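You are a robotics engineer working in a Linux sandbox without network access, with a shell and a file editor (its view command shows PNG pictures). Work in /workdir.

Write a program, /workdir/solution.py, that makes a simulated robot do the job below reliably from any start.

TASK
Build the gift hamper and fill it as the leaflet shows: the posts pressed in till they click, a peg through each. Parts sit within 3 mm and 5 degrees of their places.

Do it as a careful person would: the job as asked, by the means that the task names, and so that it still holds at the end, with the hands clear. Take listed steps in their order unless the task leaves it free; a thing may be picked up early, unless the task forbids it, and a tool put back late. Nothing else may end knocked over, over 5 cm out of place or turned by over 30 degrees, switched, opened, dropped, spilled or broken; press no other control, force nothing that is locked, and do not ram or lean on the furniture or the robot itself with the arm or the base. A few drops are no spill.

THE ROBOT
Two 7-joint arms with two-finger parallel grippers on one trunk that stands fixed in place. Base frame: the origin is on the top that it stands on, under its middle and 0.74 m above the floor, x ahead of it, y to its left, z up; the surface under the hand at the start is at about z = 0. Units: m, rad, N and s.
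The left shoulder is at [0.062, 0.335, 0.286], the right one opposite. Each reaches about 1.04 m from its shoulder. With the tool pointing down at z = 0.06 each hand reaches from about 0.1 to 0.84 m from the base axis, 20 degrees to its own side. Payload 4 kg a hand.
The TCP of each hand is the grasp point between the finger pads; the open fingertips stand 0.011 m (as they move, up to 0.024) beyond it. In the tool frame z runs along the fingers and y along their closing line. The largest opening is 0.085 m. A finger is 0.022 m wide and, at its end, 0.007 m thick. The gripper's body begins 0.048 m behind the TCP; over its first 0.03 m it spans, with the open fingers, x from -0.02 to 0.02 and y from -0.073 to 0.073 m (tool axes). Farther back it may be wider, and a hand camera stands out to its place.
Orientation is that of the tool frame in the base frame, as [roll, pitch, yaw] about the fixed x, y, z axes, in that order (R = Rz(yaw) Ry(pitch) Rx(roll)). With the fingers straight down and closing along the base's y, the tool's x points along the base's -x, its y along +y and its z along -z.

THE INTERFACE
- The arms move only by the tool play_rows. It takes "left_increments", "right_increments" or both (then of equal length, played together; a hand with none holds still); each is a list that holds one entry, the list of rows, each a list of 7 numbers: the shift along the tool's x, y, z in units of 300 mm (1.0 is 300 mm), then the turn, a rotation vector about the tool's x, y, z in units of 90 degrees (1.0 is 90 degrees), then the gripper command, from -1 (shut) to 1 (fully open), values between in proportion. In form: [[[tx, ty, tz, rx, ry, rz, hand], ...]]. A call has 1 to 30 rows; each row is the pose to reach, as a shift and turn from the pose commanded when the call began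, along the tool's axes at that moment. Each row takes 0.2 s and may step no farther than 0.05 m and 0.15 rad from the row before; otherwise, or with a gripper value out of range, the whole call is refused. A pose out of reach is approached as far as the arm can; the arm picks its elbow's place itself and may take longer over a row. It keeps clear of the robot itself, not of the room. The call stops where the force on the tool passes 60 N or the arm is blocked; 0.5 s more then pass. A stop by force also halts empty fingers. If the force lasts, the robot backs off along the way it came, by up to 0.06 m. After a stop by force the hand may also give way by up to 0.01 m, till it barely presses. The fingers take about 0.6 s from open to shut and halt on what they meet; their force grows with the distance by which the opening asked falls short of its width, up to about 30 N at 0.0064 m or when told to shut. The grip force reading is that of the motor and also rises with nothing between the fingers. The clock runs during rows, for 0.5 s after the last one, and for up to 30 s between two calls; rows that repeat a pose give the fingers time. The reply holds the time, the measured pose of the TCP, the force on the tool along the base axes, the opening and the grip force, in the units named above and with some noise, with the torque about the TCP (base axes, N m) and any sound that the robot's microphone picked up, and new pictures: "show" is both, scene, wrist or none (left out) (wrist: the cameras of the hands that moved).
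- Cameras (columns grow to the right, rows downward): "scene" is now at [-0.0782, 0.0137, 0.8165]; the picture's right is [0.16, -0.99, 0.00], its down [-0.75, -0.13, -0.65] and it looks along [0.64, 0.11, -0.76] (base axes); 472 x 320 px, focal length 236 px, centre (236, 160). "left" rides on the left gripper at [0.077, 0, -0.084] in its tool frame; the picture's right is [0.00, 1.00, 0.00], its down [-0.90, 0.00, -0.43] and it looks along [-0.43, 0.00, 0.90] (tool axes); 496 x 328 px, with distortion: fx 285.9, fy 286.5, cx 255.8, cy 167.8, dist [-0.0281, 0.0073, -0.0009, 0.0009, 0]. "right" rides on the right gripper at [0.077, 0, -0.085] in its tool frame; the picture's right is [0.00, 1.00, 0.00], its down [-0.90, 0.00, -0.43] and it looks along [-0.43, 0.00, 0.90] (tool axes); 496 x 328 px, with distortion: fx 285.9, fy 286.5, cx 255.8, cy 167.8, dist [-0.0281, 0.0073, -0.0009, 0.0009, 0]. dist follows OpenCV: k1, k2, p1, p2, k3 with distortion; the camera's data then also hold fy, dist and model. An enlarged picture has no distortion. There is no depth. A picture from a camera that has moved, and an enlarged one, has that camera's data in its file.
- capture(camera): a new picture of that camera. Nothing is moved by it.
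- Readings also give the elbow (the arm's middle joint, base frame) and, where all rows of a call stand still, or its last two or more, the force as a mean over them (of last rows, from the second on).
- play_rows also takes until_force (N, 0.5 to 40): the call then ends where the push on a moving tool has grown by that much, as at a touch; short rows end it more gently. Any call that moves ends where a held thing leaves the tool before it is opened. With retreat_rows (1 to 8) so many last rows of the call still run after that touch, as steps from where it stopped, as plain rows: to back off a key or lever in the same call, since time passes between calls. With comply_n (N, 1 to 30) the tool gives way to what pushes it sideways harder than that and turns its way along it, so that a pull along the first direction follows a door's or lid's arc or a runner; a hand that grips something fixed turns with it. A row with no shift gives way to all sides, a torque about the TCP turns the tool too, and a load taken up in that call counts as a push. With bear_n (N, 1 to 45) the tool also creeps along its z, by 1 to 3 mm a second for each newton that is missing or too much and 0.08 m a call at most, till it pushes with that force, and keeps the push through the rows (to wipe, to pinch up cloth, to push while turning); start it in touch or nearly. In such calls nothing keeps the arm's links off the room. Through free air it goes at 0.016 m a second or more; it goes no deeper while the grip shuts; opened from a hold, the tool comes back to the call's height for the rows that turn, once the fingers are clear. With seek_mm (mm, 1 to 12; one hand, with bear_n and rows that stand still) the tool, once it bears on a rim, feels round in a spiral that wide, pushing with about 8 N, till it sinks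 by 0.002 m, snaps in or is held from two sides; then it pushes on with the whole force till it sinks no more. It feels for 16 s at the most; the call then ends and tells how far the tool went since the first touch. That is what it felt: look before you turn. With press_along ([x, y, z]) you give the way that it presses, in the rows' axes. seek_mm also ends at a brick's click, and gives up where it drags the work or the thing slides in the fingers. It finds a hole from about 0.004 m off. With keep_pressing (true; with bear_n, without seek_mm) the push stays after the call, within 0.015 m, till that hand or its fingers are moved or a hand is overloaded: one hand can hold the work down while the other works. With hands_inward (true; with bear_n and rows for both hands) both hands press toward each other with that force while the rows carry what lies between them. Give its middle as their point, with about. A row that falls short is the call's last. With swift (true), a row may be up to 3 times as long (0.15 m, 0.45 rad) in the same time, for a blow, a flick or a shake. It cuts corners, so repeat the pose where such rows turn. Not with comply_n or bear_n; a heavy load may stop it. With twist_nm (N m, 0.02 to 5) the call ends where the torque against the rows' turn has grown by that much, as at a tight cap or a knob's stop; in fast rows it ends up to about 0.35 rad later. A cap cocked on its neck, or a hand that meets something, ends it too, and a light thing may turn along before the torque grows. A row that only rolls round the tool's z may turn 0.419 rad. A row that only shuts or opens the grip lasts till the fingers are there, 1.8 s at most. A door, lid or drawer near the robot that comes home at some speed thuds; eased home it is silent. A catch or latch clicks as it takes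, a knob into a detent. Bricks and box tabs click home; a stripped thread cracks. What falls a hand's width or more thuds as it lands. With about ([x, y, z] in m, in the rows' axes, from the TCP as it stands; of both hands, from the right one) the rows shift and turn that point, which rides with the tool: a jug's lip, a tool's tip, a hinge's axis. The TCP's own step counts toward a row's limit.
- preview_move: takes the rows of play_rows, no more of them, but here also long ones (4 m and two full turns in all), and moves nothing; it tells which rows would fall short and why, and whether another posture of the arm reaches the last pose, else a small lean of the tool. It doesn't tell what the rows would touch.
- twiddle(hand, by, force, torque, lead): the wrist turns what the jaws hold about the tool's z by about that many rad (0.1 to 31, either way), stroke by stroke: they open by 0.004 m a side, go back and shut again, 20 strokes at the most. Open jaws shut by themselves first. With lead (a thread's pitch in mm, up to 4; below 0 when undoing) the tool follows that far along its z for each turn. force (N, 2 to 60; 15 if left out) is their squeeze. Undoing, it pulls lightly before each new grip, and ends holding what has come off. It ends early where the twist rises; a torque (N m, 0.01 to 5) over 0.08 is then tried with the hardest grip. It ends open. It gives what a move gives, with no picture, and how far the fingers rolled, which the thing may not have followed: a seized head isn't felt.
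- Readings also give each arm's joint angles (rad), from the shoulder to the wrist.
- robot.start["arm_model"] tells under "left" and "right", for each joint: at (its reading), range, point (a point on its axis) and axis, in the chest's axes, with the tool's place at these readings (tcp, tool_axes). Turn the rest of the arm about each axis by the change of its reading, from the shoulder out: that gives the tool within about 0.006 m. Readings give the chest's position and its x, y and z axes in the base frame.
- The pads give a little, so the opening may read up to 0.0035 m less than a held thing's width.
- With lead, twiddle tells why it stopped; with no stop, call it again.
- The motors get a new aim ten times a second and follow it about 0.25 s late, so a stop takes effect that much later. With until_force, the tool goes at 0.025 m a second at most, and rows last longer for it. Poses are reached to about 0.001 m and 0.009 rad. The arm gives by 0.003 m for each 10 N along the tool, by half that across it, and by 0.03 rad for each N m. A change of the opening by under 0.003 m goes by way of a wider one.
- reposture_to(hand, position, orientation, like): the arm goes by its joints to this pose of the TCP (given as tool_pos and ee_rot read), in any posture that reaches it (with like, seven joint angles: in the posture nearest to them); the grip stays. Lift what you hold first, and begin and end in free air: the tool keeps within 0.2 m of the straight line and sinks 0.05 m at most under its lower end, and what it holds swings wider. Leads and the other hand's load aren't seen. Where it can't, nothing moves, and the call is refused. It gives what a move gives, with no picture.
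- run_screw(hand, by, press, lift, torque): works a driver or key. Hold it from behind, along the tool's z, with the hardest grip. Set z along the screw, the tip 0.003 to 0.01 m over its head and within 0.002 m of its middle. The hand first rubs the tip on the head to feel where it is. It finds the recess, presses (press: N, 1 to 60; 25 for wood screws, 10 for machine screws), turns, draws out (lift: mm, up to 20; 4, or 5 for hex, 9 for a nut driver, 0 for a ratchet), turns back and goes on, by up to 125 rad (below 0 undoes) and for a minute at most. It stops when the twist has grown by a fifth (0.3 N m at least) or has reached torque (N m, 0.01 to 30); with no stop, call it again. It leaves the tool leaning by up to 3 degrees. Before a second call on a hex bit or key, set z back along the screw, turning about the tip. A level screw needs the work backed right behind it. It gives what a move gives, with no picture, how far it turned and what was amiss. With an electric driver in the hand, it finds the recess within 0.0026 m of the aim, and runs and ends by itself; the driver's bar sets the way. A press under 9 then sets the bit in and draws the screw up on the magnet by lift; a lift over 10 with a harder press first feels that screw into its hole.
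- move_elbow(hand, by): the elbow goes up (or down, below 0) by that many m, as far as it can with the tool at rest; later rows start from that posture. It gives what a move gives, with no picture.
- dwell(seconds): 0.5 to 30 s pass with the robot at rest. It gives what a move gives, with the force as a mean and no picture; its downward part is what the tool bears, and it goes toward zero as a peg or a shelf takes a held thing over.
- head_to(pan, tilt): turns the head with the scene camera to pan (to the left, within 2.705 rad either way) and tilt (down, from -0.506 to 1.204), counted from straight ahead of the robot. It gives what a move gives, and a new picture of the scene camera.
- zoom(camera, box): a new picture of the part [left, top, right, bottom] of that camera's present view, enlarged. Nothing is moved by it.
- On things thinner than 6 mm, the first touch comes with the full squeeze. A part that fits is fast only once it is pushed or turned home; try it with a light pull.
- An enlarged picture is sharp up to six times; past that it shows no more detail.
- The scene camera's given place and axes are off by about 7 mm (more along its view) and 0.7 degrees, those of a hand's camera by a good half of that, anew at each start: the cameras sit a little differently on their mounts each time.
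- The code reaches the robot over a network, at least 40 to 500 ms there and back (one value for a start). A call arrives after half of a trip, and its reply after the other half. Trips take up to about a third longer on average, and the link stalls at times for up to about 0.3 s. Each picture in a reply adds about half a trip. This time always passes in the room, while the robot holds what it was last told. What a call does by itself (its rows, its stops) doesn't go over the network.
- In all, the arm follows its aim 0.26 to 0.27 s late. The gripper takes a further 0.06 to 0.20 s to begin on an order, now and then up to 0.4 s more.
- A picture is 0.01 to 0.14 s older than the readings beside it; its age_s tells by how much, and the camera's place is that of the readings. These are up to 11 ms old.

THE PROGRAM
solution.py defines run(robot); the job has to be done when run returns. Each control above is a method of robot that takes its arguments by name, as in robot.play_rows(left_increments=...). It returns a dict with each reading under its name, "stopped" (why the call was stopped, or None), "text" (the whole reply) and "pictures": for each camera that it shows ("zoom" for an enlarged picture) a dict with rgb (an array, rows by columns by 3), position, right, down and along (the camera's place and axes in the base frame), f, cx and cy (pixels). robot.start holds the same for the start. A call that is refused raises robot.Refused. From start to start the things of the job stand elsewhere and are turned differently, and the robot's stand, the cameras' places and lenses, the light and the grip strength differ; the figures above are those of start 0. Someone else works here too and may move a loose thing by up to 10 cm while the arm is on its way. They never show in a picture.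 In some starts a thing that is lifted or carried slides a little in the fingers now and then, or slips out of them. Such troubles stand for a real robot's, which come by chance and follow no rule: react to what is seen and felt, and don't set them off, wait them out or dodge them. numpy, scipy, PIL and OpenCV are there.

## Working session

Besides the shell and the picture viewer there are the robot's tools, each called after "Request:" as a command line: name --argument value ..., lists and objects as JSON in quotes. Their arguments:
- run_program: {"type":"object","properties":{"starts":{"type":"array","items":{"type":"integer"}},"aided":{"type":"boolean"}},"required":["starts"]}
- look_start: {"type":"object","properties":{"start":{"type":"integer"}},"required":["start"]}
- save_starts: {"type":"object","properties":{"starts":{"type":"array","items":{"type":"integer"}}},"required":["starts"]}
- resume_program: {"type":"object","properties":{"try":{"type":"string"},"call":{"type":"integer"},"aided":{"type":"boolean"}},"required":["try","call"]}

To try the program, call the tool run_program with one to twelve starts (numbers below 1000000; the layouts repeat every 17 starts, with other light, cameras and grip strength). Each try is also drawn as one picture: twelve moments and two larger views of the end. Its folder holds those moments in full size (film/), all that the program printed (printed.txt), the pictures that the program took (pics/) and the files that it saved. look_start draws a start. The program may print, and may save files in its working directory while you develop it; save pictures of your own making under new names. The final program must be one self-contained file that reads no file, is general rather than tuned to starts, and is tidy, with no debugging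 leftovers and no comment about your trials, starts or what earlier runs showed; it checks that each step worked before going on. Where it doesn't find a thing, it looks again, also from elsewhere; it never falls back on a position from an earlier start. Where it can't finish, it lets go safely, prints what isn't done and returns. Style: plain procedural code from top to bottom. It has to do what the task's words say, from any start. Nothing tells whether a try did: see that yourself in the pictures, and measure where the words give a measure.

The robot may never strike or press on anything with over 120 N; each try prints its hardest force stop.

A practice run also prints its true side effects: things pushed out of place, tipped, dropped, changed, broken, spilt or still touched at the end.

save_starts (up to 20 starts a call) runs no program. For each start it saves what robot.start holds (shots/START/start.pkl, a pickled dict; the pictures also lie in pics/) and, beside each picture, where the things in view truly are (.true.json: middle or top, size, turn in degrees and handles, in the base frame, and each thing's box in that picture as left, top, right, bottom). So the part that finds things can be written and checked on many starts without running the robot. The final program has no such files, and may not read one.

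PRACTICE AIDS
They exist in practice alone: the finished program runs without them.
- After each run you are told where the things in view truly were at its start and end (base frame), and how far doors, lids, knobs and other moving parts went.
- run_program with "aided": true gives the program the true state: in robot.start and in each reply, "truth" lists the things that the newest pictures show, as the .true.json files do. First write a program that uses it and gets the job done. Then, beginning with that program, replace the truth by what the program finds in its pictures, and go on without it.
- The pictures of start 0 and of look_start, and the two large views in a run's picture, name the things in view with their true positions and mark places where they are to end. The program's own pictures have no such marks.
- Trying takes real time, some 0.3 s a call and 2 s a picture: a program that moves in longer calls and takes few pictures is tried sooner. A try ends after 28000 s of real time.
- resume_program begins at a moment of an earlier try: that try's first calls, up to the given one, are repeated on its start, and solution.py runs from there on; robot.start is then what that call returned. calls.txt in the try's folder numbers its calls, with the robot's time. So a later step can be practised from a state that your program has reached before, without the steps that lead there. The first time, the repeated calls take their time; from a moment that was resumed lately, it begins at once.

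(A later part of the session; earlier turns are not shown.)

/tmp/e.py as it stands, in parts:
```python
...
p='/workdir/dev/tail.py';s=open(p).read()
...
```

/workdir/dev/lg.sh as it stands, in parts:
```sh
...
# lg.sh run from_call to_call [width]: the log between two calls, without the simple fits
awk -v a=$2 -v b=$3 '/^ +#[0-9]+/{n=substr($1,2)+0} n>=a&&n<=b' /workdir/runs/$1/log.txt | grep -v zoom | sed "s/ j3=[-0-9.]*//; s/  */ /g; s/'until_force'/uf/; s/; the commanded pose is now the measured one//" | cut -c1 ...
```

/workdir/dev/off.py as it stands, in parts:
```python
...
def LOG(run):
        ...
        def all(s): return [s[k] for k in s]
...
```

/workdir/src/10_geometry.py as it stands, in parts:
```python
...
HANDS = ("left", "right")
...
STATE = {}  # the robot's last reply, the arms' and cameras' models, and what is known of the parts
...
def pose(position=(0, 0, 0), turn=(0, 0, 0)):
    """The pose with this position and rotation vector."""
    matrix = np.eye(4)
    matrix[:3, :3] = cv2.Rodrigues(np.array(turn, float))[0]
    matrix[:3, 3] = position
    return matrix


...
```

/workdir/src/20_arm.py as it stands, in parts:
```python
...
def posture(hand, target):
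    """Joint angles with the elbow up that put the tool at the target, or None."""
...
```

Request:
run_program --starts '[103,108,110,111,112,122,124,126]'

```text
start 103: the program ran to its end; ended at 1523 s after 803 calls; force stops 0; side effects: none; picture: runs/020_start103/film.png
truly, at the start (base frame, m): hamper plinth middle [0.516, 0.107, 0.008], turned 91.0 degrees; deep hamper tray middle [0.461, 0.346, 0.03], turned -21.0 degrees; shallow hamper tray middle [0.509, -0.113, 0.021], turned 85.0 degrees; long notched divider middle [0.656, 0.122, 0.02], turned 86.0 degrees; short notched divider middle [0.682, 0.12, 0.02], turned 86.0 degrees; plain divider middle [0.734, 0.116, 0.018], turned 86.0 degrees; plain divider middle [0.708, 0.118, 0.018], turned 86.0 degrees; small dark honey jar middle [0.751, 0.279, 0.021], turned 145.0 degrees; small dark honey jar middle [0.435, 0.589, 0.021], turned -38.0 degrees; small pale honey jar middle [0.623, 0.436, 0.021], turned -36.0 degrees; small pale honey jar middle [0.722, 0.382, 0.021], turned 61.0 degrees; red tea bar middle [0.733, 0.537, 0.012], turned 50.0 degrees; green tea bar middle [0.455, 0.473, 0.012], turned 92.0 degrees; blue tea bar middle [0.587, 0.622, 0.012], turned -50.0 degrees; hamper lid middle [0.513, -0.309, 0.014], turned -109.0 degrees; bamboo peg middle [0.729, -0.249, 0.005], turned 38.0 degrees
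truly, at the end (base frame, m): hamper plinth middle [0.516, 0.107, 0.008], turned 91.0 degrees; deep hamper tray middle [0.516, 0.108, 0.041], turned 91.0 degrees; shallow hamper tray middle [0.517, 0.107, 0.086], turned -89.0 degrees; long notched divider middle [0.516, 0.107, 0.035], turned 91.0 degrees; short notched divider middle [0.517, 0.108, 0.035], turned 1.0 degrees; plain divider middle [0.516, 0.133, 0.087], turned 1.0 degrees; plain divider middle [0.517, 0.083, 0.087], turned 1.0 degrees; small dark honey jar middle [0.544, 0.07, 0.041], turned -169.0 degrees; small dark honey jar middle [0.486, 0.143, 0.041], turned -105.0 degrees; small pale honey jar middle [0.544, 0.145, 0.041], turned -125.0 degrees; small pale honey jar middle [0.487, 0.07, 0.041], turned 107.0 degrees; red tea bar middle [0.519, 0.056, 0.086], turned 91.0 degrees; green tea bar middle [0.516, 0.107, 0.086], turned 91.0 degrees; blue tea bar middle [0.516, 0.158, 0.086], turned -89.0 degrees; hamper lid middle [0.516, 0.108, 0.114], turned -89.0 degrees; bamboo peg middle [0.518, 0.019, 0.175], turned 91.0 degrees
The hamper is built and filled.

start 108: the program ran to its end; ended at 466 s after 222 calls; force stops 0; side effects: none; picture: runs/020_start108/film.png
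truly, at the start (base frame, m): hamper plinth middle [0.567, 0.131, 0.008], turned 92.0 degrees; deep hamper tray middle [0.489, 0.344, 0.03], turned 89.0 degrees; shallow hamper tray middle [0.513, -0.081, 0.021], turned 97.0 degrees; long notched divider middle [0.692, 0.164, 0.02], turned 80.0 degrees; short notched divider middle [0.717, 0.16, 0.02], turned 80.0 degrees; plain divider middle [0.768, 0.15, 0.018], turned 80.0 degrees; plain divider middle [0.743, 0.155, 0.018], turned 80.0 degrees; small dark honey jar middle [0.435, 0.166, 0.021], turned 76.0 degrees; small dark honey jar middle [0.788, 0.481, 0.021], turned -59.0 degrees; small pale honey jar middle [0.67, 0.319, 0.021], turned 14.0 degrees; small pale honey jar middle [0.746, 0.372, 0.021], turned -106.0 degrees; red tea bar middle [0.688, 0.556, 0.012], turned 174.0 degrees; green tea bar middle [0.491, 0.546, 0.012], turned -157.0 degrees; blue tea bar middle [0.657, 0.428, 0.012], turned 168.0 degrees; hamper lid middle [0.497, -0.291, 0.014], turned 98.0 degrees; bamboo peg middle [0.629, -0.248, 0.005], turned 51.0 degrees
truly, at the end (base frame, m): hamper plinth middle [0.567, 0.131, 0.008], turned 92.0 degrees; deep hamper tray middle [0.567, 0.131, 0.041], turned 92.0 degrees; shallow hamper tray middle [0.513, -0.081, 0.021], turned 97.0 degrees; long notched divider middle [0.58, 0.145, 0.053], turned -156.0 degrees; short notched divider middle [0.717, 0.16, 0.02], turned 80.0 degrees; plain divider middle [0.768, 0.15, 0.018], turned 80.0 degrees; plain divider middle [0.743, 0.155, 0.018], turned 80.0 degrees; small dark honey jar middle [0.435, 0.166, 0.021], turned 76.0 degrees; small dark honey jar middle [0.788, 0.481, 0.021], turned -59.0 degrees; small pale honey jar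 middle [0.67, 0.319, 0.021], turned 14.0 degrees; small pale honey jar middle [0.746, 0.372, 0.021], turned -106.0 degrees; red tea bar middle [0.688, 0.556, 0.012], turned 174.0 degrees; green tea bar middle [0.491, 0.546, 0.012], turned -157.0 degrees; blue tea bar middle [0.657, 0.428, 0.012], turned 168.0 degrees; hamper lid middle [0.497, -0.291, 0.014], turned 98.0 degrees; bamboo peg middle [0.629, -0.248, 0.005], turned 51.0 degrees
Setback with the long divider: the divider did not meet the rim.
Setback with the long divider: no way was found to bring the long divider to its place.
Setback with the long divider: no way was found to bring the long divider to its place.
Setback with the long divider: no way was found to bring the long divider to its place.
Setback with the long divider: no way was found to bring the long divider to its place.
Setback with the long divider: no way was found to bring the long divider to its place.
Setback with the long divider: no way was found to bring the long divider to its place.
Setback with the long divider: no way was found to bring the long divider to its place.
Not done: long divider, short divider, pale jar, dark jar, dark jar, pale jar, shallow tray, plain divider, plain divider, red bar, green bar, blue bar, lid, post, post, rail, peg, peg.

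start 110: the program ran to its end; ended at 1539 s after 857 calls; force stops 0; side effects: none; picture: runs/020_start110/film.png
truly, at the start (base frame, m): hamper plinth middle [0.532, 0.119, 0.008], turned 90.0 degrees; deep hamper tray middle [0.481, 0.375, 0.03], turned 101.0 degrees; shallow hamper tray middle [0.523, -0.12, 0.021], turned 94.0 degrees; long notched divider middle [0.691, 0.116, 0.02], turned 76.0 degrees; short notched divider middle [0.717, 0.11, 0.02], turned 76.0 degrees; plain divider middle [0.767, 0.097, 0.018], turned 76.0 degrees; plain divider middle [0.742, 0.103, 0.018], turned 76.0 degrees; small dark honey jar middle [0.761, 0.253, 0.021], turned -20.0 degrees; small dark honey jar middle [0.678, 0.262, 0.021], turned 49.0 degrees; small pale honey jar middle [0.67, 0.385, 0.021], turned 154.0 degrees; small pale honey jar middle [0.658, 0.487, 0.021], turned 165.0 degrees; red tea bar middle [0.622, 0.602, 0.012], turned 94.0 degrees; green tea bar middle [0.479, 0.565, 0.012], turned -140.0 degrees; blue tea bar middle [0.752, 0.408, 0.012], turned 12.0 degrees; hamper lid middle [0.553, -0.319, 0.014], turned 18.0 degrees; bamboo peg middle [0.699, -0.241, 0.005], turned 129.0 degrees
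truly, at the end (base frame, m): hamper plinth middle [0.533, 0.119, 0.008], turned 90.0 degrees; deep hamper tray middle [0.532, 0.12, 0.041], turned -90.0 degrees; shallow hamper tray middle [0.532, 0.12, 0.086], turned -90.0 degrees; long notched divider middle [0.532, 0.12, 0.035], turned 90.0 degrees; short notched divider middle [0.533, 0.12, 0.035], turned 0.0 degrees; plain divider middle [0.533, 0.145, 0.087], turned -180.0 degrees; plain divider middle [0.533, 0.095, 0.087], turned 180.0 degrees; small dark honey jar middle [0.504, 0.156, 0.041], turned 50.0 degrees; small pale honey jar middle [0.503, 0.082, 0.041], turned 131.0 degrees; small pale honey jar middle [0.56, 0.158, 0.041], turned -105.0 degrees; red tea bar middle [0.533, 0.069, 0.086], turned 91.0 degrees; green tea bar middle [0.532, 0.12, 0.086], turned -90.0 degrees; blue tea bar middle [0.534, 0.172, 0.086], turned 90.0 degrees; hamper lid middle [0.532, 0.121, 0.114], turned 90.0 degrees; bamboo peg middle [0.532, 0.207, 0.175], turned -89.0 degrees; bamboo peg middle [0.533, 0.031, 0.175], turned 90.0 degrees
Setback with the blue bar: the blue bar is not where it was.
The hamper is built and filled.

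start 111: the program ran to its end; ended at 1749 s after 684 calls; force stops 0; side effects: none; picture: runs/020_start111/film.png
truly, at the start (base frame, m): hamper plinth middle [0.551, 0.135, 0.008], turned 87.0 degrees; deep hamper tray middle [0.437, 0.437, 0.03], turned -17.0 degrees; shallow hamper tray middle [0.523, -0.083, 0.021], turned 98.0 degrees; long notched divider middle [0.706, 0.129, 0.02], turned 86.0 degrees; short notched divider middle [0.732, 0.127, 0.02], turned 86.0 degrees; plain divider middle [0.784, 0.123, 0.018], turned 86.0 degrees; plain divider middle [0.758, 0.125, 0.018], turned 86.0 degrees; small dark honey jar middle [0.47, 0.297, 0.021], turned 44.0 degrees; small dark honey jar middle [0.385, 0.171, 0.021], turned -125.0 degrees; small pale honey jar middle [0.744, 0.323, 0.021], turned -121.0 degrees; small pale honey jar middle [0.647, 0.34, 0.021], turned -105.0 degrees; red tea bar middle [0.691, 0.563, 0.012], turned 179.0 degrees; blue tea bar middle [0.699, 0.437, 0.012], turned 90.0 degrees; hamper lid middle [0.556, -0.326, 0.014], turned -11.0 degrees; hamper handle rail middle [0.762, -0.08, 0.007], turned 94.0 degrees; hamper post middle [0.64, -0.089, 0.006], turned 92.0 degrees
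truly, at the end (base frame, m): hamper plinth middle [0.605, 0.145, 0.008], turned 92.0 degrees; deep hamper tray middle [0.605, 0.144, 0.041], turned 92.0 degrees; shallow hamper tray middle [0.62, -0.066, 0.021], turned 93.0 degrees; long notched divider middle [0.605, 0.144, 0.035], turned 92.0 degrees; short notched divider middle [0.605, 0.144, 0.035], turned 2.0 degrees; plain divider middle [0.786, 0.125, 0.018], turned 87.0 degrees; plain divider middle [0.76, 0.126, 0.018], turned 87.0 degrees; small dark honey jar middle [0.47, 0.297, 0.021], turned 44.0 degrees; small dark honey jar middle [0.392, 0.226, 0.021], turned -76.0 degrees; small pale honey jar middle [0.744, 0.323, 0.021], turned -121.0 degrees; small pale honey jar middle [0.579, 0.099, 0.041], turned 99.0 degrees; red tea bar middle [0.691, 0.563, 0.012], turned 179.0 degrees; green tea bar middle [0.412, 0.617, 0.012], turned -20.0 degrees; blue tea bar middle [0.699, 0.437, 0.012], turned 90.0 degrees; hamper lid middle [0.574, -0.323, 0.014], turned -16.0 degrees; hamper handle rail middle [0.768, -0.079, 0.007], turned 93.0 degrees
Setback with the short divider: the fingers met something before the short divider.
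Setback with the short divider: a move was stopped: stopped in row 4 (left hand): the arm was blocked (forearm on something outside); the commanded pose is now the measured one.
Setback with the short divider: a move was stopped: stopped in row 5 (left hand): the arm was blocked (forearm on something outside); the commanded pose is now the measured one.
Setback with the short divider: a move was stopped: stopped in row 4 (left hand): the arm was blocked (forearm on something outside); the commanded pose is now the measured one.
Setback with the short divider: a move was stopped: stopped in row 6 (left hand): the arm was blocked (forearm on something outside); the commanded pose is now the measured one.
Setback with the pale jar: the fingers met something before the pale jar.
Setback with the pale jar: the pale jar does not sit in its place.
Setback with the pale jar: the fingers did not close on the pale jar.
Setback with the pale jar: the fingers did not close on the pale jar.
Setback with the pale jar: the fingers did not close on the pale jar.
Setback with the pale jar: no way was found to bring the pale jar to its place.
Setback with the pale jar: no way was found to bring the pale jar to its place.
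Setback with the pale jar: the fingers did not close on the pale jar.
Not done: pale jar, dark jar, dark jar, pale jar, shallow tray, plain divider, plain divider, red bar, green bar, blue bar, lid, post, post, rail, peg, peg.

start 112: the program ran to its end; ended at 494 s after 240 calls; force stops 0; side effects: none; picture: runs/020_start112/film.png
truly, at the start (base frame, m): hamper plinth middle [0.555, 0.12, 0.008], turned 90.0 degrees; deep hamper tray middle [0.453, 0.355, 0.03], turned 161.0 degrees; shallow hamper tray middle [0.481, -0.101, 0.021], turned 103.0 degrees; long notched divider middle [0.684, 0.105, 0.02], turned 92.0 degrees; short notched divider middle [0.71, 0.106, 0.02], turned 92.0 degrees; plain divider middle [0.762, 0.108, 0.018], turned 92.0 degrees; plain divider middle [0.736, 0.107, 0.018], turned 92.0 degrees; small dark honey jar middle [0.419, 0.114, 0.021], turned 21.0 degrees; small dark honey jar middle [0.418, 0.558, 0.021], turned 25.0 degrees; small pale honey jar middle [0.8, 0.353, 0.021], turned 7.0 degrees; small pale honey jar middle [0.67, 0.274, 0.021], turned 124.0 degrees; red tea bar middle [0.692, 0.385, 0.012], turned -81.0 degrees; green tea bar middle [0.579, 0.573, 0.012], turned -52.0 degrees; blue tea bar middle [0.761, 0.564, 0.012], turned -149.0 degrees; hamper lid middle [0.463, -0.292, 0.014], turned 180.0 degrees; bamboo peg middle [0.765, -0.243, 0.005], turned 5.0 degrees
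truly, at the end (base frame, m): hamper plinth middle [0.555, 0.12, 0.008], turned 90.0 degrees; deep hamper tray middle [0.555, 0.12, 0.041], turned 90.0 degrees; shallow hamper tray middle [0.481, -0.101, 0.021], turned 103.0 degrees; long notched divider middle [0.581, 0.104, 0.057], turned -161.0 degrees; short notched divider middle [0.711, 0.106, 0.02], turned 92.0 degrees; plain divider middle [0.763, 0.108, 0.018], turned 92.0 degrees; plain divider middle [0.737, 0.107, 0.018], turned 92.0 degrees; small dark honey jar middle [0.419, 0.114, 0.021], turned 21.0 degrees; small dark honey jar middle [0.418, 0.558, 0.021], turned 25.0 degrees; small pale honey jar middle [0.8, 0.353, 0.021], turned 7.0 degrees; small pale honey jar middle [0.67, 0.274, 0.021], turned 124.0 degrees; red tea bar middle [0.692, 0.385, 0.012], turned -81.0 degrees; green tea bar middle [0.579, 0.573, 0.012], turned -52.0 degrees; blue tea bar middle [0.761, 0.564, 0.012], turned -149.0 degrees; hamper lid middle [0.463, -0.292, 0.014], turned 180.0 degrees; bamboo peg middle [0.682, -0.308, 0.005], turned -52.0 degrees
Setback with the long divider: the divider did not meet the rim.
Setback with the long divider: no way was found to bring the long divider to its place.
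Setback with the long divider: no way was found to bring the long divider to its place.
Setback with the long divider: no way was found to bring the long divider to its place.
Setback with the long divider: no way was found to bring the long divider to its place.
Setback with the long divider: no way was found to bring the long divider to its place.
Setback with the long divider: no way was found to bring the long divider to its place.
Setback with the long divider: no way was found to bring the long divider to its place.
Not done: long divider, short divider, pale jar, dark jar, dark jar, pale jar, shallow tray, plain divider, plain divider, red bar, green bar, blue bar, lid, post, post, rail, peg, peg.

start 122: the program ran to its end; ended at 3271 s after 1581 calls; force stops 0; side effects: hamper peg1 on the floor; picture: runs/020_start122/film.png
truly, at the start (base frame, m): hamper plinth middle [0.537, 0.115, 0.008], turned 91.0 degrees; deep hamper tray middle [0.468, 0.321, 0.03], turned 15.0 degrees; shallow hamper tray middle [0.499, -0.097, 0.021], turned 80.0 degrees; long notched divider middle [0.703, 0.174, 0.02], turned 101.0 degrees; short notched divider middle [0.728, 0.179, 0.02], turned 101.0 degrees; plain divider middle [0.779, 0.188, 0.018], turned 101.0 degrees; plain divider middle [0.754, 0.183, 0.018], turned 101.0 degrees; small dark honey jar middle [0.407, 0.482, 0.021], turned -35.0 degrees; small dark honey jar middle [0.547, 0.489, 0.021], turned -150.0 degrees; small pale honey jar middle [0.611, 0.273, 0.021], turned 146.0 degrees; small pale honey jar middle [0.463, 0.569, 0.021], turned -143.0 degrees; red tea bar middle [0.725, 0.36, 0.012], turned 158.0 degrees; green tea bar middle [0.642, 0.467, 0.012], turned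 7.0 degrees; blue tea bar middle [0.723, 0.513, 0.012], turned -160.0 degrees; hamper lid middle [0.493, -0.319, 0.014], turned 108.0 degrees; bamboo peg middle [0.669, -0.362, 0.005], turned 102.0 degrees
truly, at the end (base frame, m): hamper plinth middle [0.538, 0.115, 0.008], turned 91.0 degrees; deep hamper tray middle [0.538, 0.115, 0.041], turned 91.0 degrees; shallow hamper tray middle [0.538, 0.114, 0.086], turned -89.0 degrees; long notched divider middle [0.538, 0.115, 0.035], turned -89.0 degrees; short notched divider middle [0.538, 0.115, 0.035], turned 1.0 degrees; plain divider middle [0.538, 0.139, 0.087], turned -179.0 degrees; small dark honey jar middle [0.508, 0.151, 0.041], turned -34.0 degrees; small dark honey jar middle [0.567, 0.078, 0.041], turned -149.0 degrees; small pale honey jar middle [0.509, 0.075, 0.041], turned 170.0 degrees; small pale honey jar middle [0.564, 0.152, 0.041], turned -97.0 degrees; red tea bar middle [0.54, 0.063, 0.086], turned -89.0 degrees; green tea bar middle [0.538, 0.114, 0.086], turned 91.0 degrees; blue tea bar middle [0.538, 0.165, 0.086], turned -89.0 degrees; hamper lid middle [0.538, 0.114, 0.114], turned 91.0 degrees; bamboo peg middle [0.54, 0.026, 0.175], turned 91.0 degrees; hamper handle rail middle [0.538, 0.116, 0.163], turned 91.0 degrees
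Setback with the long divider: the long divider did not go in.
Setback with the lid: the lid does not sit in its place.
Setback with the peg: the fingers did not close on the peg.
Setback with the peg: the fingers did not close on the peg.
Setback with the peg: no peg was found.
Setback with the peg: no way was found to bring the peg to its place.
Setback with the peg: the peg is not where it was.
Setback with the peg: no way was found to bring the peg to its place.
Setback with the peg: the peg is not where it was.
Setback with the peg: no peg was found.
Not done: peg.

start 124: the program ran to its end; ended at 1773 s after 893 calls; force stops 0; side effects: none; picture: runs/020_start124/film.png
truly, at the start (base frame, m): hamper plinth middle [0.516, 0.124, 0.008], turned 79.0 degrees; deep hamper tray middle [0.518, 0.34, 0.03], turned 90.0 degrees; shallow hamper tray middle [0.516, -0.094, 0.021], turned 96.0 degrees; long notched divider middle [0.715, 0.178, 0.02], turned 85.0 degrees; short notched divider middle [0.741, 0.176, 0.02], turned 85.0 degrees; plain divider middle [0.793, 0.171, 0.018], turned 85.0 degrees; plain divider middle [0.767, 0.173, 0.018], turned 85.0 degrees; small dark honey jar middle [0.766, 0.462, 0.021], turned 170.0 degrees; small dark honey jar middle [0.635, 0.295, 0.021], turned 57.0 degrees; small pale honey jar middle [0.797, 0.345, 0.021], turned -142.0 degrees; small pale honey jar middle [0.659, 0.372, 0.021], turned 100.0 degrees; red tea bar middle [0.7, 0.511, 0.012], turned 178.0 degrees; green tea bar middle [0.44, 0.501, 0.012], turned -179.0 degrees; blue tea bar middle [0.574, 0.529, 0.012], turned -23.0 degrees; hamper lid middle [0.528, -0.29, 0.014], turned -89.0 degrees; bamboo peg middle [0.782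, -0.273, 0.005], turned 114.0 degrees
truly, at the end (base frame, m): hamper plinth middle [0.516, 0.126, 0.008], turned 79.0 degrees; deep hamper tray middle [0.516, 0.126, 0.041], turned 79.0 degrees; shallow hamper tray middle [0.516, 0.127, 0.086], turned -100.0 degrees; long notched divider middle [0.516, 0.126, 0.035], turned -101.0 degrees; short notched divider middle [0.516, 0.126, 0.035], turned -10.0 degrees; plain divider middle [0.52, 0.152, 0.087], turned 170.0 degrees; plain divider middle [0.511, 0.102, 0.087], turned 169.0 degrees; small dark honey jar middle [0.538, 0.085, 0.041], turned 114.0 degrees; small dark honey jar middle [0.496, 0.169, 0.041], turned -43.0 degrees; small pale honey jar middle [0.551, 0.158, 0.041], turned -152.0 degrees; small pale honey jar middle [0.482, 0.095, 0.041], turned 68.0 degrees; red tea bar middle [0.508, 0.078, 0.086], turned -101.0 degrees; green tea bar middle [0.517, 0.128, 0.086], turned 80.0 degrees; blue tea bar middle [0.526, 0.178, 0.086], turned -100.0 degrees; hamper lid middle [0.516, 0.126, 0.114], turned -100.0 degrees; bamboo peg middle [0.501, 0.038, 0.175], turned -100.0 degrees
The hamper is built and filled.

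start 126: the program ran to its end; ended at 1985 s after 1213 calls; force stops 0; side effects: none; picture: runs/020_start126/film.png
truly, at the start (base frame, m): hamper plinth middle [0.513, 0.132, 0.008], turned 93.0 degrees; deep hamper tray middle [0.499, 0.353, 0.03], turned 178.0 degrees; shallow hamper tray middle [0.46, -0.118, 0.021], turned 90.0 degrees; long notched divider middle [0.64, 0.159, 0.02], turned 85.0 degrees; short notched divider middle [0.666, 0.157, 0.02], turned 85.0 degrees; plain divider middle [0.718, 0.152, 0.018], turned 85.0 degrees; plain divider middle [0.692, 0.154, 0.018], turned 85.0 degrees; small dark honey jar middle [0.649, 0.409, 0.021], turned -5.0 degrees; small dark honey jar middle [0.798, 0.272, 0.021], turned 130.0 degrees; small pale honey jar middle [0.646, 0.287, 0.021], turned -41.0 degrees; small pale honey jar middle [0.749, 0.392, 0.021], turned 170.0 degrees; red tea bar middle [0.729, 0.522, 0.012], turned 76.0 degrees; green tea bar middle [0.52, 0.492, 0.012], turned -153.0 degrees; blue tea bar middle [0.619, 0.512, 0.012], turned -178.0 degrees; hamper lid middle [0.528, -0.309, 0.014], turned 104.0 degrees; bamboo peg middle [0.701, -0.35, 0.005], turned -51.0 degrees
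truly, at the end (base frame, m): hamper plinth middle [0.513, 0.133, 0.008], turned 93.0 degrees; deep hamper tray middle [0.513, 0.134, 0.041], turned 93.0 degrees; shallow hamper tray middle [0.513, 0.133, 0.086], turned 93.0 degrees; long notched divider middle [0.513, 0.134, 0.035], turned -87.0 degrees; short notched divider middle [0.513, 0.134, 0.035], turned 3.0 degrees; plain divider middle [0.511, 0.159, 0.087], turned 3.0 degrees; plain divider middle [0.514, 0.108, 0.087], turned 3.0 degrees; small dark honey jar middle [0.484, 0.169, 0.041], turned -47.0 degrees; small dark honey jar middle [0.544, 0.097, 0.041], turned 133.0 degrees; small pale honey jar middle [0.486, 0.093, 0.041], turned -17.0 degrees; small pale honey jar middle [0.539, 0.173, 0.041], turned 82.0 degrees; red tea bar middle [0.515, 0.082, 0.086], turned 93.0 degrees; green tea bar middle [0.513, 0.132, 0.086], turned -87.0 degrees; blue tea bar middle [0.511, 0.183, 0.086], turned -88.0 degrees; hamper lid middle [0.513, 0.134, 0.114], turned 93.0 degrees; bamboo peg middle [0.518, 0.045, 0.175], turned -87.0 degrees
Setback with the deep tray: the deep tray is not where it was.
The hamper is built and filled.
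```

```bash
cd /workdir; grep -h "^END" runs/020_*/log.txt; for s in 108 112; do awk '/^STEP 1 /{p=1} p{print} /> recover/{if(p)exit}' runs/020_start$s/log.txt | grep -v zoom | sed "s/ j3=[-0-9.]*//; s/  */ /g; s/'until_force'/uf/" | cut -c1-160 | tail -34; echo; done
```

```text
END call 803 cpu 160.117512373 peak MB 185
END call 222 cpu 111.067160008 peak MB 194
END call 857 cpu 137.038021693 peak MB 184
END call 684 cpu 398.874246698 peak MB 559
END call 240 cpu 112.65337969 peak MB 194
END call 1581 cpu 453.090477715 peak MB 562
END call 893 cpu 136.776428574 peak MB 185
END call 1213 cpu 173.690707855 peak MB 554
 > aim_at_seat long divider cpu 38
 #98 t=202 l n=17 [628.3 140.7 144.4] F [0.3, -0.6, 0.4] T [-0.03, 0.0, 0.0] o=3.9/29
 #99 t=203 l move_elbow {'by': 0.1} [628.8 140.9 144. ] F [0.5, 0.4, 0.1] T [0.02, 0.02, -0.01] o=3.9/29 left hand out of reach, approached as far as the arm ca
 #100 t=205 l n=16 [614. 137.4 145.1] F [0.0, 0.2, -0.2] T [0.02, 0.01, 0.01] o=3.9/29 left hand out of reach, approached as far as the arm can: row 4 (row 4: j
 #101 t=206 l move_elbow {'by': 0.1} [614.1 137.5 145.6] F [0.4, 0.4, -1.2] T [-0.02, 0.01, 0.0] o=3.9/28 left hand out of reach, approached as far as the arm c
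 fit[36] long divider v[102] su=0.91 col=0.90 d=[-0.02 -0.13 0.11] [-0.4 -0.1 -1. ] at [614.4 137.2 106.6]
 fit[37] long divider v[102] su=0.92 col=0.89 d=[ 0.09 -0.12 0.54] [-0.8 -0. -1.5] at [614.5 137.2 107. ]
 fit[38] long divider v[102] su=0.92 col=0.89 d=[ 0.12 -0.12 0.69] [-0.7 -0. -1.6] at [614.5 137.2 107.1]
 LOAD moved 0.1mm 1mrad [-0.04 -0.03 -0. ] [0. 0.1 1.1]
 #103 t=207 l n=12 [614.1 137.5 145.5] F [0.7, 0.4, -0.4] T [0.03, 0.0, 0.0] o=3.9/28 left hand out of reach, approached as far as the arm can: row 1 (row 1: jo
 fit[39] long divider v[104] su=0.92 col=0.89 d=[-0.02 -0.13 0.11] [-0.4 -0.1 -0.8] at [614.3 137.2 106.5]
 fit[40] long divider v[104] su=0.91 col=0.89 d=[ 0.09 -0.13 0.55] [-0.9 -0. -1.3] at [614.4 137.2 106.9]
 fit[41] long divider v[104] su=0.91 col=0.89 d=[ 0.13 -0.13 0.7 ] [-0.8 -0. -1.3] at [614.5 137.2 107.1]
 LOAD moved 0.0mm 0mrad [-0. -0. 0.01] [ 0. -0. 0.2]
 fit[42] hamper v[83, 102, 104] su=0.91 col=1.00 d=[-0.28 0.32 -0.34] [-0.5 1. -0.8] at [567. 131.1 -0.3]
 fit[43] deep tray v[83, 102, 104] su=0.94 col=0.87 d=[ 0.01 -0.04 0.01] [-0.4 0.1 0.3] at [566.6 130.5 10.7]
 #105 t=208 l n=12 [614.1 137.5 145.5] F [0.3, 0.6, 0.2] T [-0.01, 0.01, 0.02] o=3.9/28 left hand out of reach, approached as far as the arm can: row 1 (row 1: 
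 #106 t=209 l n=9 [614.1 137.5 145.5] F [0.3, -0.5, -0.5] T [-0.03, -0.01, 0.03] o=3.9/28 left hand out of reach, approached as far as the arm can: row 1 (row 1
 #107 t=210 l n=9 [614.1 137.5 145.5] F [0.5, -0.1, -0.6] T [0.02, 0.01, -0.03] o=3.9/28 left hand out of reach, approached as far as the arm can: row 1 (row 1:
 #108 t=211 l n=9 [614.1 137.5 145.5] F [0.4, -0.3, -0.3] T [-0.01, 0.03, 0.01] o=3.9/28 left hand out of reach, approached as far as the arm can: row 1 (row 1:
 #109 t=212 l n=9 [614.1 137.5 145.5] F [-0.5, 0.7, -0.1] T [0.0, 0.02, 0.01] o=3.9/28 left hand out of reach, approached as far as the arm can: row 1 (row 1: j
 #110 t=212 l n=9 [614.1 137.5 145.5] F [0.5, -0.2, 0.2] T [0.0, 0.04, -0.02] o=3.9/28 left hand out of reach, approached as far as the arm can: row 1 (row 1: j
 #111 t=213 l n=9 [614.1 137.5 145.5] F [-0.2, -0.2, 0.2] T [-0.01, -0.01, -0.05] o=3.9/28 left hand out of reach, approached as far as the arm can: row 1 (row 
 #112 t=214 l n=9 [614.1 137.5 145.5] F [0.0, -0.2, -0.6] T [-0.01, 0.01, -0.04] o=3.9/28 left hand out of reach, approached as far as the arm can: row 1 (row 1
 #113 t=215 l n=9 [614.1 137.5 145.5] F [-0.2, -0.3, -0.1] T [-0.01, 0.02, 0.0] o=3.9/28 left hand out of reach, approached as far as the arm can: row 1 (row 1:
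 #114 t=216 l n=9 [614.1 137.5 145.5] F [0.1, -0.1, 0.1] T [0.01, -0.02, -0.01] o=3.9/29 left hand out of reach, approached as far as the arm can: row 1 (row 1:
 lined up [ 5.97 55.96 -28.03] [ -1.9 -1.7 1304.8]
 > thread long divider cpu 39
 > square_up long divider cpu 39
 #115 t=222 l n=28 {uf: 7} [613.7 137.6 123.6] F [-0.7, -0.4, 0.1] T [0.01, -0.02, 0.0] o=3.9/28
 ! SETBACK in square_up the divider did not meet the rim
 ! SETBACK in thread the divider did not meet the rim
 ! SETBACK in seat_part the divider did not meet the rim
 > recover cpu 39

 > aim_at_seat long divider cpu 37
 #112 t=220 l n=16 [620.7 108.4 143.7] F [-0.4, -0.1, -0.1] T [-0.01, -0.02, 0.0] o=3.8/28
 #113 t=221 l move_elbow {'by': 0.1} [620.8 108.6 144. ] F [-0.3, 0.6, 0.3] T [0.01, 0.02, -0.01] o=3.8/28 left hand out of reach, approached as far as the arm 
 #114 t=223 l n=15 [613.6 108.1 144.4] F [0.3, -0.2, -0.2] T [-0.02, 0.01, 0.01] o=3.8/28 left hand out of reach, approached as far as the arm can: row 3 (row 3
 #115 t=224 l move_elbow {'by': 0.1} [613.7 108. 144.4] F [0.4, 0.9, 0.2] T [-0.01, -0.02, 0.01] o=3.8/29 left hand out of reach, approached as far as the arm c
 fit[44] long divider v[116] su=0.87 col=0.90 d=[-0.57 0.02 0.13] [-0. -0.4 0.6] at [614.5 107.6 106.5]
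 fit[45] long divider v[116] su=0.87 col=0.90 d=[-0.66 0.01 0.64] [-0.1 -0. 0.9] at [614.4 107.5 107. ]
 fit[46] long divider v[116] su=0.89 col=0.90 d=[-0.64 0.01 0.89] [-0.1 -0.1 0.9] at [614.5 107.5 107.3]
 LOAD moved 0.2mm 0mrad [-0.16 0.01 0.06] [-0. 0. 0.]
 #117 t=225 l n=12 [613.7 108.1 144.4] F [0.0, 0.1, 0.1] T [-0.02, -0.03, 0.01] o=3.8/28 left hand out of reach, approached as far as the arm can: row 1 (row 1:
 fit[47] long divider v[118] su=0.87 col=0.90 d=[-0.57 0.02 0.13] [-0. -0.4 0.5] at [614.5 107.5 106.5]
 fit[48] long divider v[118] su=0.87 col=0.90 d=[-0.66 0.01 0.62] [-0.1 -0. 0.9] at [614.4 107.5 106.9]
 fit[49] long divider v[118] su=0.89 col=0.90 d=[-0.64 0.01 0.88] [-0.1 -0.1 1. ] at [614.4 107.5 107.2]
 LOAD moved 0.0mm 0mrad [-0. -0. 0.] [ 0. -0. -0.]
 fit[50] hamper v[97, 116, 118] su=0.89 col=1.00 d=[-0.13 0.26 -0.23] [0.7 2.1 2.7] at [555.4 119.5 -0.2]
 fit[51] deep tray v[97, 116, 118] su=0.93 col=0.91 d=[ 0.05 -0.1 0.07] [-0.4 -0.5 -0.7] at [555.6 119.1 10.8]
 #119 t=227 l n=12 [613.7 108.1 144.4] F [-0.5, -0.2, -0.2] T [0.04, 0.0, 0.01] o=3.8/28 left hand out of reach, approached as far as the arm can: row 1 (row 1:
 #120 t=228 l n=9 [613.7 108.1 144.4] F [0.3, 0.3, -0.4] T [0.0, -0.01, -0.01] o=3.8/28 left hand out of reach, approached as far as the arm can: row 1 (row 1: 
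 #121 t=228 l n=9 [611.5 109.6 144. ] F [-0.1, 0.2, -1.1] T [-0.02, -0.01, -0.01] o=3.8/28 left hand out of reach, approached as far as the arm can: row 1 (row 
 #122 t=229 l n=9 [611.6 109.3 144.1] F [0.4, -0.3, -0.3] T [-0.02, 0.0, -0.04] o=3.8/28 left hand out of reach, approached as far as the arm can: row 1 (row 1:
 #123 t=230 l n=9 [611.6 109.3 144. ] F [-0.8, 1.2, 0.0] T [-0.02, -0.02, -0.03] o=3.8/29 left hand out of reach, approached as far as the arm can: row 1 (row 1
 #124 t=231 l n=9 [611.6 109.3 144. ] F [-0.1, 0.0, -0.2] T [0.0, -0.01, -0.01] o=3.8/29 left hand out of reach, approached as far as the arm can: row 1 (row 1:
 #125 t=232 l n=9 [611.6 109.3 144. ] F [-0.2, -0.1, 0.8] T [0.0, 0.02, 0.04] o=3.8/28 left hand out of reach, approached as far as the arm can: row 1 (row 1: j
 #126 t=233 l n=9 [611.6 109.3 144. ] F [-0.7, -0.1, -0.1] T [0.01, 0.0, 0.01] o=3.8/28 left hand out of reach, approached as far as the arm can: row 1 (row 1: 
 #127 t=234 l n=9 [611.6 109.3 144. ] F [-0.1, 0.6, 0.6] T [0.03, -0.01, 0.0] o=3.8/29 left hand out of reach, approached as far as the arm can: row 1 (row 1: j
 #128 t=234 l n=9 [611.6 109.3 144. ] F [-0.3, 0.4, -0.6] T [0.02, 0.02, 0.01] o=3.8/28 left hand out of reach, approached as far as the arm can: row 1 (row 1: 
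 lined up [-10.16 63.9 -27.29] [ -7.9 1.9 1324.5]
 > thread long divider cpu 38
 > square_up long divider cpu 38
 #129 t=241 l n=28 {uf: 7} [611.1 108.6 121.6] F [-0.1, 0.7, 0.2] T [0.03, -0.03, -0.02] o=3.8/29
 ! SETBACK in square_up the divider did not meet the rim
 ! SETBACK in thread the divider did not meet the rim
 ! SETBACK in seat_part the divider did not meet the rim
 > recover cpu 38
```

```bash
cd /workdir; export OMP_NUM_THREADS=1 OPENBLAS_NUM_THREADS=1; grep -m1 "#100 " runs/020_start108/log.txt | cut -c120-500; cat > dev/t26.py <<'E'
exec(open('/workdir/dev/off.py').read())
D=LOG(sys.argv[1]);STATE.update(D['state']);h=sys.argv[2];print(STATE[h]['range'].round(2).T)
for k in range(int(sys.argv[3]),int(sys.argv[4])):
    name,kw,r=D['calls'][k]
    if kw.get('hand')==h or h+'_increments' in kw:
        t=pose(r[h+'_tool_pos'],Rotation.from_euler('xyz',r[h+'_ee_rot']).as_rotvec());p=posture(h,t)
        print(k,round(r['time']),name[:6],np.round(r[h+'_tool_pos'],3),np.round(r[h+'_joint angles'],2),None if p is None else p.round(2))
E
python3 dev/t26.py 020_start108 left 52 78; grep "> take" runs/020_start108/log.txt | head -3
```

```text
ch, approached as far as the arm can: row 4 (row 4: joint 7 at its end (1 is at the shoulder); short by 0.004 m and 0.105 rad)
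[[-3.05 -2.2  -3.05  0.03 -3.05 -2.04 -3.05]
 [ 3.05  2.2   3.05  2.53  3.05  2.04  3.05]]
52 158 move_e [0.534 0.14  0.166] [ 0.84  0.43  0.53  2.    2.77 -0.34 -3.02] [ 0.44  0.4   0.    1.98  0.33  0.34 -0.53]
53 160 play_r [0.534 0.14  0.166] [ 0.84  0.43  0.53  2.    2.77 -0.34 -3.02] [ 0.44  0.4   0.    1.99  0.32  0.34 -0.53]
54 161 play_r [0.578 0.131 0.171] [ 0.8   0.71  0.74  1.45  2.63 -1.07 -2.93] [ 0.38  0.63  0.    1.43  0.03  0.98 -0.2 ]
55 162 move_e [0.578 0.131 0.171] [ 0.74  0.68  0.62  1.45  2.72 -1.04 -2.99] [ 0.38  0.63  0.    1.43  0.03  0.98 -0.2 ]
56 167 play_r [0.523 0.199 0.144] [ 0.09  0.52  0.27  2.28  1.33 -0.79 -1.  ] [-0.12  0.51  0.    2.28 -1.83  0.66  2.19]
57 173 play_r [0.501 0.085 0.175] [ 0.33  0.58  0.3   1.78  2.15 -1.06 -3.05] [ 0.12  0.57  0.    1.77 -0.85  0.94 -0.02]
58 175 play_r [0.5   0.09  0.173] [ 0.92  1.2   1.66  1.72  1.61 -2.05 -3.06] [ 0.16  0.58  0.    1.7  -0.69  0.98 -0.39]
59 176 move_e [0.5   0.09  0.173] [ 0.92  1.18  1.63  1.73  1.62 -2.02 -3.06] [ 0.16  0.58  0.    1.7  -0.7   0.98 -0.38]
60 178 play_r [0.5   0.09  0.172] [ 0.92  1.18  1.63  1.73  1.62 -2.02 -3.06] [ 0.16  0.58  0.    1.7  -0.69  0.98 -0.39]
61 181 play_r [0.6   0.121 0.143] [ 0.75  1.1   1.31  1.26  1.89 -1.69 -2.01] [ 0.21  0.8   0.    1.23 -0.32  1.17  0.63]
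62 184 move_e [0.6   0.121 0.144] [ 0.48  0.84  0.54  1.25  2.44 -1.3  -2.26] [ 0.21  0.8   0.    1.24 -0.32  1.16  0.63]
63 187 play_r [0.692 0.163 0.104] [ 0.45  1.03  0.51  0.9   2.69 -1.3  -1.42] [0.26 1.   0.   0.89 0.   1.25 1.5 ]
64 188 move_e [0.692 0.163 0.104] [ 0.4   1.01  0.39  0.9   2.79 -1.28 -1.47] [0.26 1.   0.   0.89 0.   1.24 1.5 ]
65 190 play_r [0.691 0.164 0.07 ] [ 0.44  1.06  0.47  0.94  2.71 -1.22 -1.42] [0.25 1.04 0.   0.93 0.   1.17 1.5 ]
66 191 play_r [0.691 0.163 0.07 ] [ 0.44  1.06  0.47  0.94  2.71 -1.22 -1.43] [0.26 1.04 0.   0.93 0.   1.18 1.5 ]
67 192 play_r [0.691 0.165 0.07 ] [ 0.44  1.06  0.47  0.94  2.71 -1.22 -1.42] [0.25 1.04 0.   0.93 0.   1.17 1.5 ]
68 194 play_r [0.692 0.166 0.044] [ 0.44  1.09  0.47  0.96  2.69 -1.17 -1.41] [0.25 1.07 0.   0.95 0.   1.12 1.5 ]
69 195 play_r [0.692 0.166 0.044] [ 0.44  1.09  0.47  0.96  2.69 -1.17 -1.41] [0.25 1.07 0.   0.95 0.   1.12 1.5 ]
70 198 play_r [0.692 0.164 0.105] [ 0.44  1.03  0.5   0.9   2.7  -1.3  -1.43] [0.25 1.   0.   0.89 0.   1.25 1.5 ]
71 202 play_r [0.628 0.141 0.144] [ 0.73  0.95  0.93  1.16  2.41 -1.36 -3.  ] [ 0.32  0.82  0.    1.13  0.    1.19 -0.3 ]
72 203 move_e [0.629 0.141 0.144] [ 0.7   0.93  0.86  1.15  2.47 -1.33 -3.03] [ 0.32  0.82  0.    1.13  0.    1.19 -0.3 ]
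73 205 play_r [0.614 0.137 0.145] [ 0.87  1.39  1.86  1.23  1.65 -1.91 -3.05] [ 0.33  0.79  0.    1.2  -0.    1.15 -0.64]
74 206 move_e [0.614 0.138 0.146] [ 0.87  1.38  1.86  1.23  1.65 -1.91 -3.05] [ 0.33  0.79  0.    1.2  -0.    1.15 -0.64]
75 207 play_r [0.614 0.138 0.146] [ 0.87  1.39  1.86  1.23  1.65 -1.91 -3.05] [ 0.33  0.79  0.    1.2  -0.    1.15 -0.64]
76 208 play_r [0.614 0.138 0.146] [ 0.87  1.39  1.86  1.23  1.65 -1.91 -3.05] [ 0.33  0.79  0.    1.2  -0.    1.15 -0.64]
77 209 play_r [0.614 0.138 0.146] [ 0.87  1.39  1.86  1.23  1.65 -1.91 -3.05] [ 0.33  0.79  0.    1.2  -0.    1.15 -0.64]
 > take deep tray left cost=0.0 open=26 grasp=[  0.   -59.    63.05] [   0.  3141.6    0. ] cpu 34
 > take long divider left cost=0.0 open=13 grasp=[ 0.  0. 39.] [3141.6    0.     0. ] cpu 38
```

```bash
cd /workdir; export OMP_NUM_THREADS=1 OPENBLAS_NUM_THREADS=1; python3 dev/t26.py 020_start108 left 0 30; cat > dev/t27.py <<'E'
exec(open('/workdir/dev/off.py').read())
for run in sys.argv[1:]:
  D=LOG(run);calls=D['calls'].all() if hasattr(D['calls'],'all') else D['calls']
  for h in HANDS:
    q=np.array([r[h+'_joint angles'] for _,_,r in calls]);bad=np.flatnonzero(q[:,5]<0)
    print(run,h,'flipped calls',len(bad),bad[:1],'min j6 unflipped',q[q[:,5]>0,5].min(),'max|j3|',np.abs(q[:,2]).max(),'max|j5|',np.abs(q[:,4]).max(),'max|j7|',np.abs(q[:,6]).max())
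E
python3 dev/t27.py 020_start{103,108,110,111,112,122,124,126}
```

```text
[[-3.05 -2.2  -3.05  0.03 -3.05 -2.04 -3.05]
 [ 3.05  2.2   3.05  2.53  3.05  2.04  3.05]]
0 10 repost [0.58 0.52 0.34] [-0.42  0.33  0.04  1.42 -0.2   1.06  0.51] [-0.44  0.34  0.    1.41 -0.18  1.05  0.5 ]
4 26 play_r [0.58 0.52 0.34] [-0.42  0.34  0.03  1.41 -0.2   1.06  0.52] [-0.44  0.34  0.    1.41 -0.18  1.06  0.51]
5 28 play_r [0.58  0.259 0.34 ] [ 0.13  0.25 -0.05  1.54  0.09  0.98 -0.21] [ 0.17  0.25  0.    1.54  0.08  0.97 -0.19]
6 57 play_r [0.533 0.141 0.157] [ 0.45  0.42  0.01  2.    0.35  0.3  -0.56] [ 0.44  0.42  0.    2.    0.36  0.31 -0.57]
7 59 play_r [0.591 0.128 0.159] [ 0.26  0.68 -0.2   1.39  0.18  1.   -0.3 ] [ 0.37  0.67  0.    1.39  0.03  0.99 -0.19]
8 63 play_r [0.521 0.211 0.13 ] [-0.85  0.86 -1.03  2.27 -0.19 -0.16  0.76] [-0.16  0.55  0.    2.29 -1.86  0.69  2.26]
9 67 move_e [0.521 0.211 0.13 ] [-0.36  0.58 -0.28  2.28  1.24 -0.54 -0.8 ] [-0.16  0.56  0.    2.29 -1.86  0.69  2.26]
10 71 play_r [0.404 0.086 0.105] [ 0.35  0.61  0.03  1.85  2.6  -0.88 -2.62] [ 0.33  0.61  0.    1.85 -0.52  0.88  0.51]
11 74 play_r [0.548 0.066 0.146] [ 1.43  1.23  1.54  1.49  2.31 -1.19 -3.04] [ 0.78  0.74  0.    1.46  0.63  1.06 -1.  ]
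12 75 move_e [0.548 0.066 0.146] [ 1.43  1.22  1.51  1.49  2.33 -1.18 -3.06] [ 0.78  0.74  0.    1.46  0.63  1.06 -1.  ]
13 78 play_r [0.587 0.372 0.234] [ 0.72  0.92  1.47  1.41  2.37 -1.42 -2.49] [ 0.04  0.55  0.    1.38  0.23  1.18 -0.13]
14 80 move_e [0.587 0.372 0.234] [ 0.42  0.6   0.64  1.4   3.   -1.17 -2.98] [ 0.05  0.54  0.    1.38  0.24  1.18 -0.14]
15 83 play_r [0.499 0.6   0.34 ] [-0.05  0.46  0.93  1.34  2.61 -1.41 -2.18] [-0.62  0.37  0.    1.31 -0.12  1.3   0.64]
16 85 move_e [0.5   0.6   0.339] [-0.38  0.38  0.38  1.32  2.87 -1.32 -2.38] [-0.62  0.37  0.    1.31 -0.12  1.3   0.64]
23 111 play_r [0.629 0.366 0.272] [ 0.14  0.62  0.45  1.15  2.82 -1.36 -2.04] [-0.1   0.6   0.    1.14 -0.06  1.33  0.92]
24 114 play_r [0.627 0.109 0.2  ] [ 0.61  0.83  0.56  1.01  2.72 -1.39 -1.74] [ 0.37  0.8   0.    1.   -0.    1.34  1.16]
25 115 move_e [0.627 0.109 0.2  ] [ 0.56  0.82  0.44  1.01  2.82 -1.37 -1.79] [ 0.37  0.8   0.    1.   -0.    1.34  1.16]
26 116 play_r [0.627 0.109 0.2  ] [ 0.56  0.82  0.44  1.01  2.82 -1.37 -1.79] [ 0.37  0.8   0.    1.   -0.    1.34  1.16]
27 119 play_r [0.547 0.344 0.125] [ 0.33  0.66  0.57  1.65  2.72 -0.96 -1.15] [-0.03  0.61  0.    1.63 -0.    0.9   1.63]
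28 120 move_e [0.548 0.344 0.125] [ 0.26  0.64  0.45  1.64  2.82 -0.94 -1.23] [-0.03  0.61  0.    1.63  0.    0.9   1.63]
29 122 play_r [0.548 0.343 0.092] [ 0.28  0.7   0.48  1.68  2.74 -0.87 -1.18] [-0.03  0.66  0.    1.66  0.    0.81  1.62]
020_start103 left flipped calls 2 [171] min j6 unflipped 0.243 max|j3| 1.351 max|j5| 2.0 max|j7| 2.257
020_start103 right flipped calls 2 [407] min j6 unflipped 0.145 max|j3| 1.183 max|j5| 1.618 max|j7| 2.379
020_start108 left flipped calls 154 [8] min j6 unflipped 0.304 max|j3| 2.044 max|j5| 2.998 max|j7| 3.067
020_start108 right flipped calls 0 [] min j6 unflipped 0.632 max|j3| 0.433 max|j5| 0.307 max|j7| 2.457
020_start110 left flipped calls 8 [246] min j6 unflipped 0.274 max|j3| 1.56 max|j5| 2.058 max|j7| 2.384
020_start110 right flipped calls 2 [478] min j6 unflipped 0.065 max|j3| 1.251 max|j5| 1.674 max|j7| 2.445
020_start111 left flipped calls 273 [48] min j6 unflipped 0.134 max|j3| 2.204 max|j5| 3.002 max|j7| 3.067
020_start111 right flipped calls 0 [] min j6 unflipped 0.593 max|j3| 0.604 max|j5| 0.635 max|j7| 2.494
020_start112 left flipped calls 170 [8] min j6 unflipped 0.325 max|j3| 1.911 max|j5| 3.047 max|j7| 3.061
020_start112 right flipped calls 0 [] min j6 unflipped 0.595 max|j3| 0.607 max|j5| 0.621 max|j7| 2.358
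020_start122 left flipped calls 6 [573] min j6 unflipped 0.23 max|j3| 1.538 max|j5| 1.754 max|j7| 2.147
020_start122 right flipped calls 4 [1080] min j6 unflipped 0.005 max|j3| 1.419 max|j5| 2.412 max|j7| 2.464
020_start124 left flipped calls 2 [224] min j6 unflipped 0.244 max|j3| 1.436 max|j5| 1.438 max|j7| 1.901
020_start124 right flipped calls 0 [] min j6 unflipped 0.202 max|j3| 0.567 max|j5| 1.827 max|j7| 2.384
020_start126 left flipped calls 0 [] min j6 unflipped 0.241 max|j3| 0.78 max|j5| 2.005 max|j7| 2.353
020_start126 right flipped calls 2 [947] min j6 unflipped 0.497 max|j3| 1.382 max|j5| 0.644 max|j7| 2.409
```

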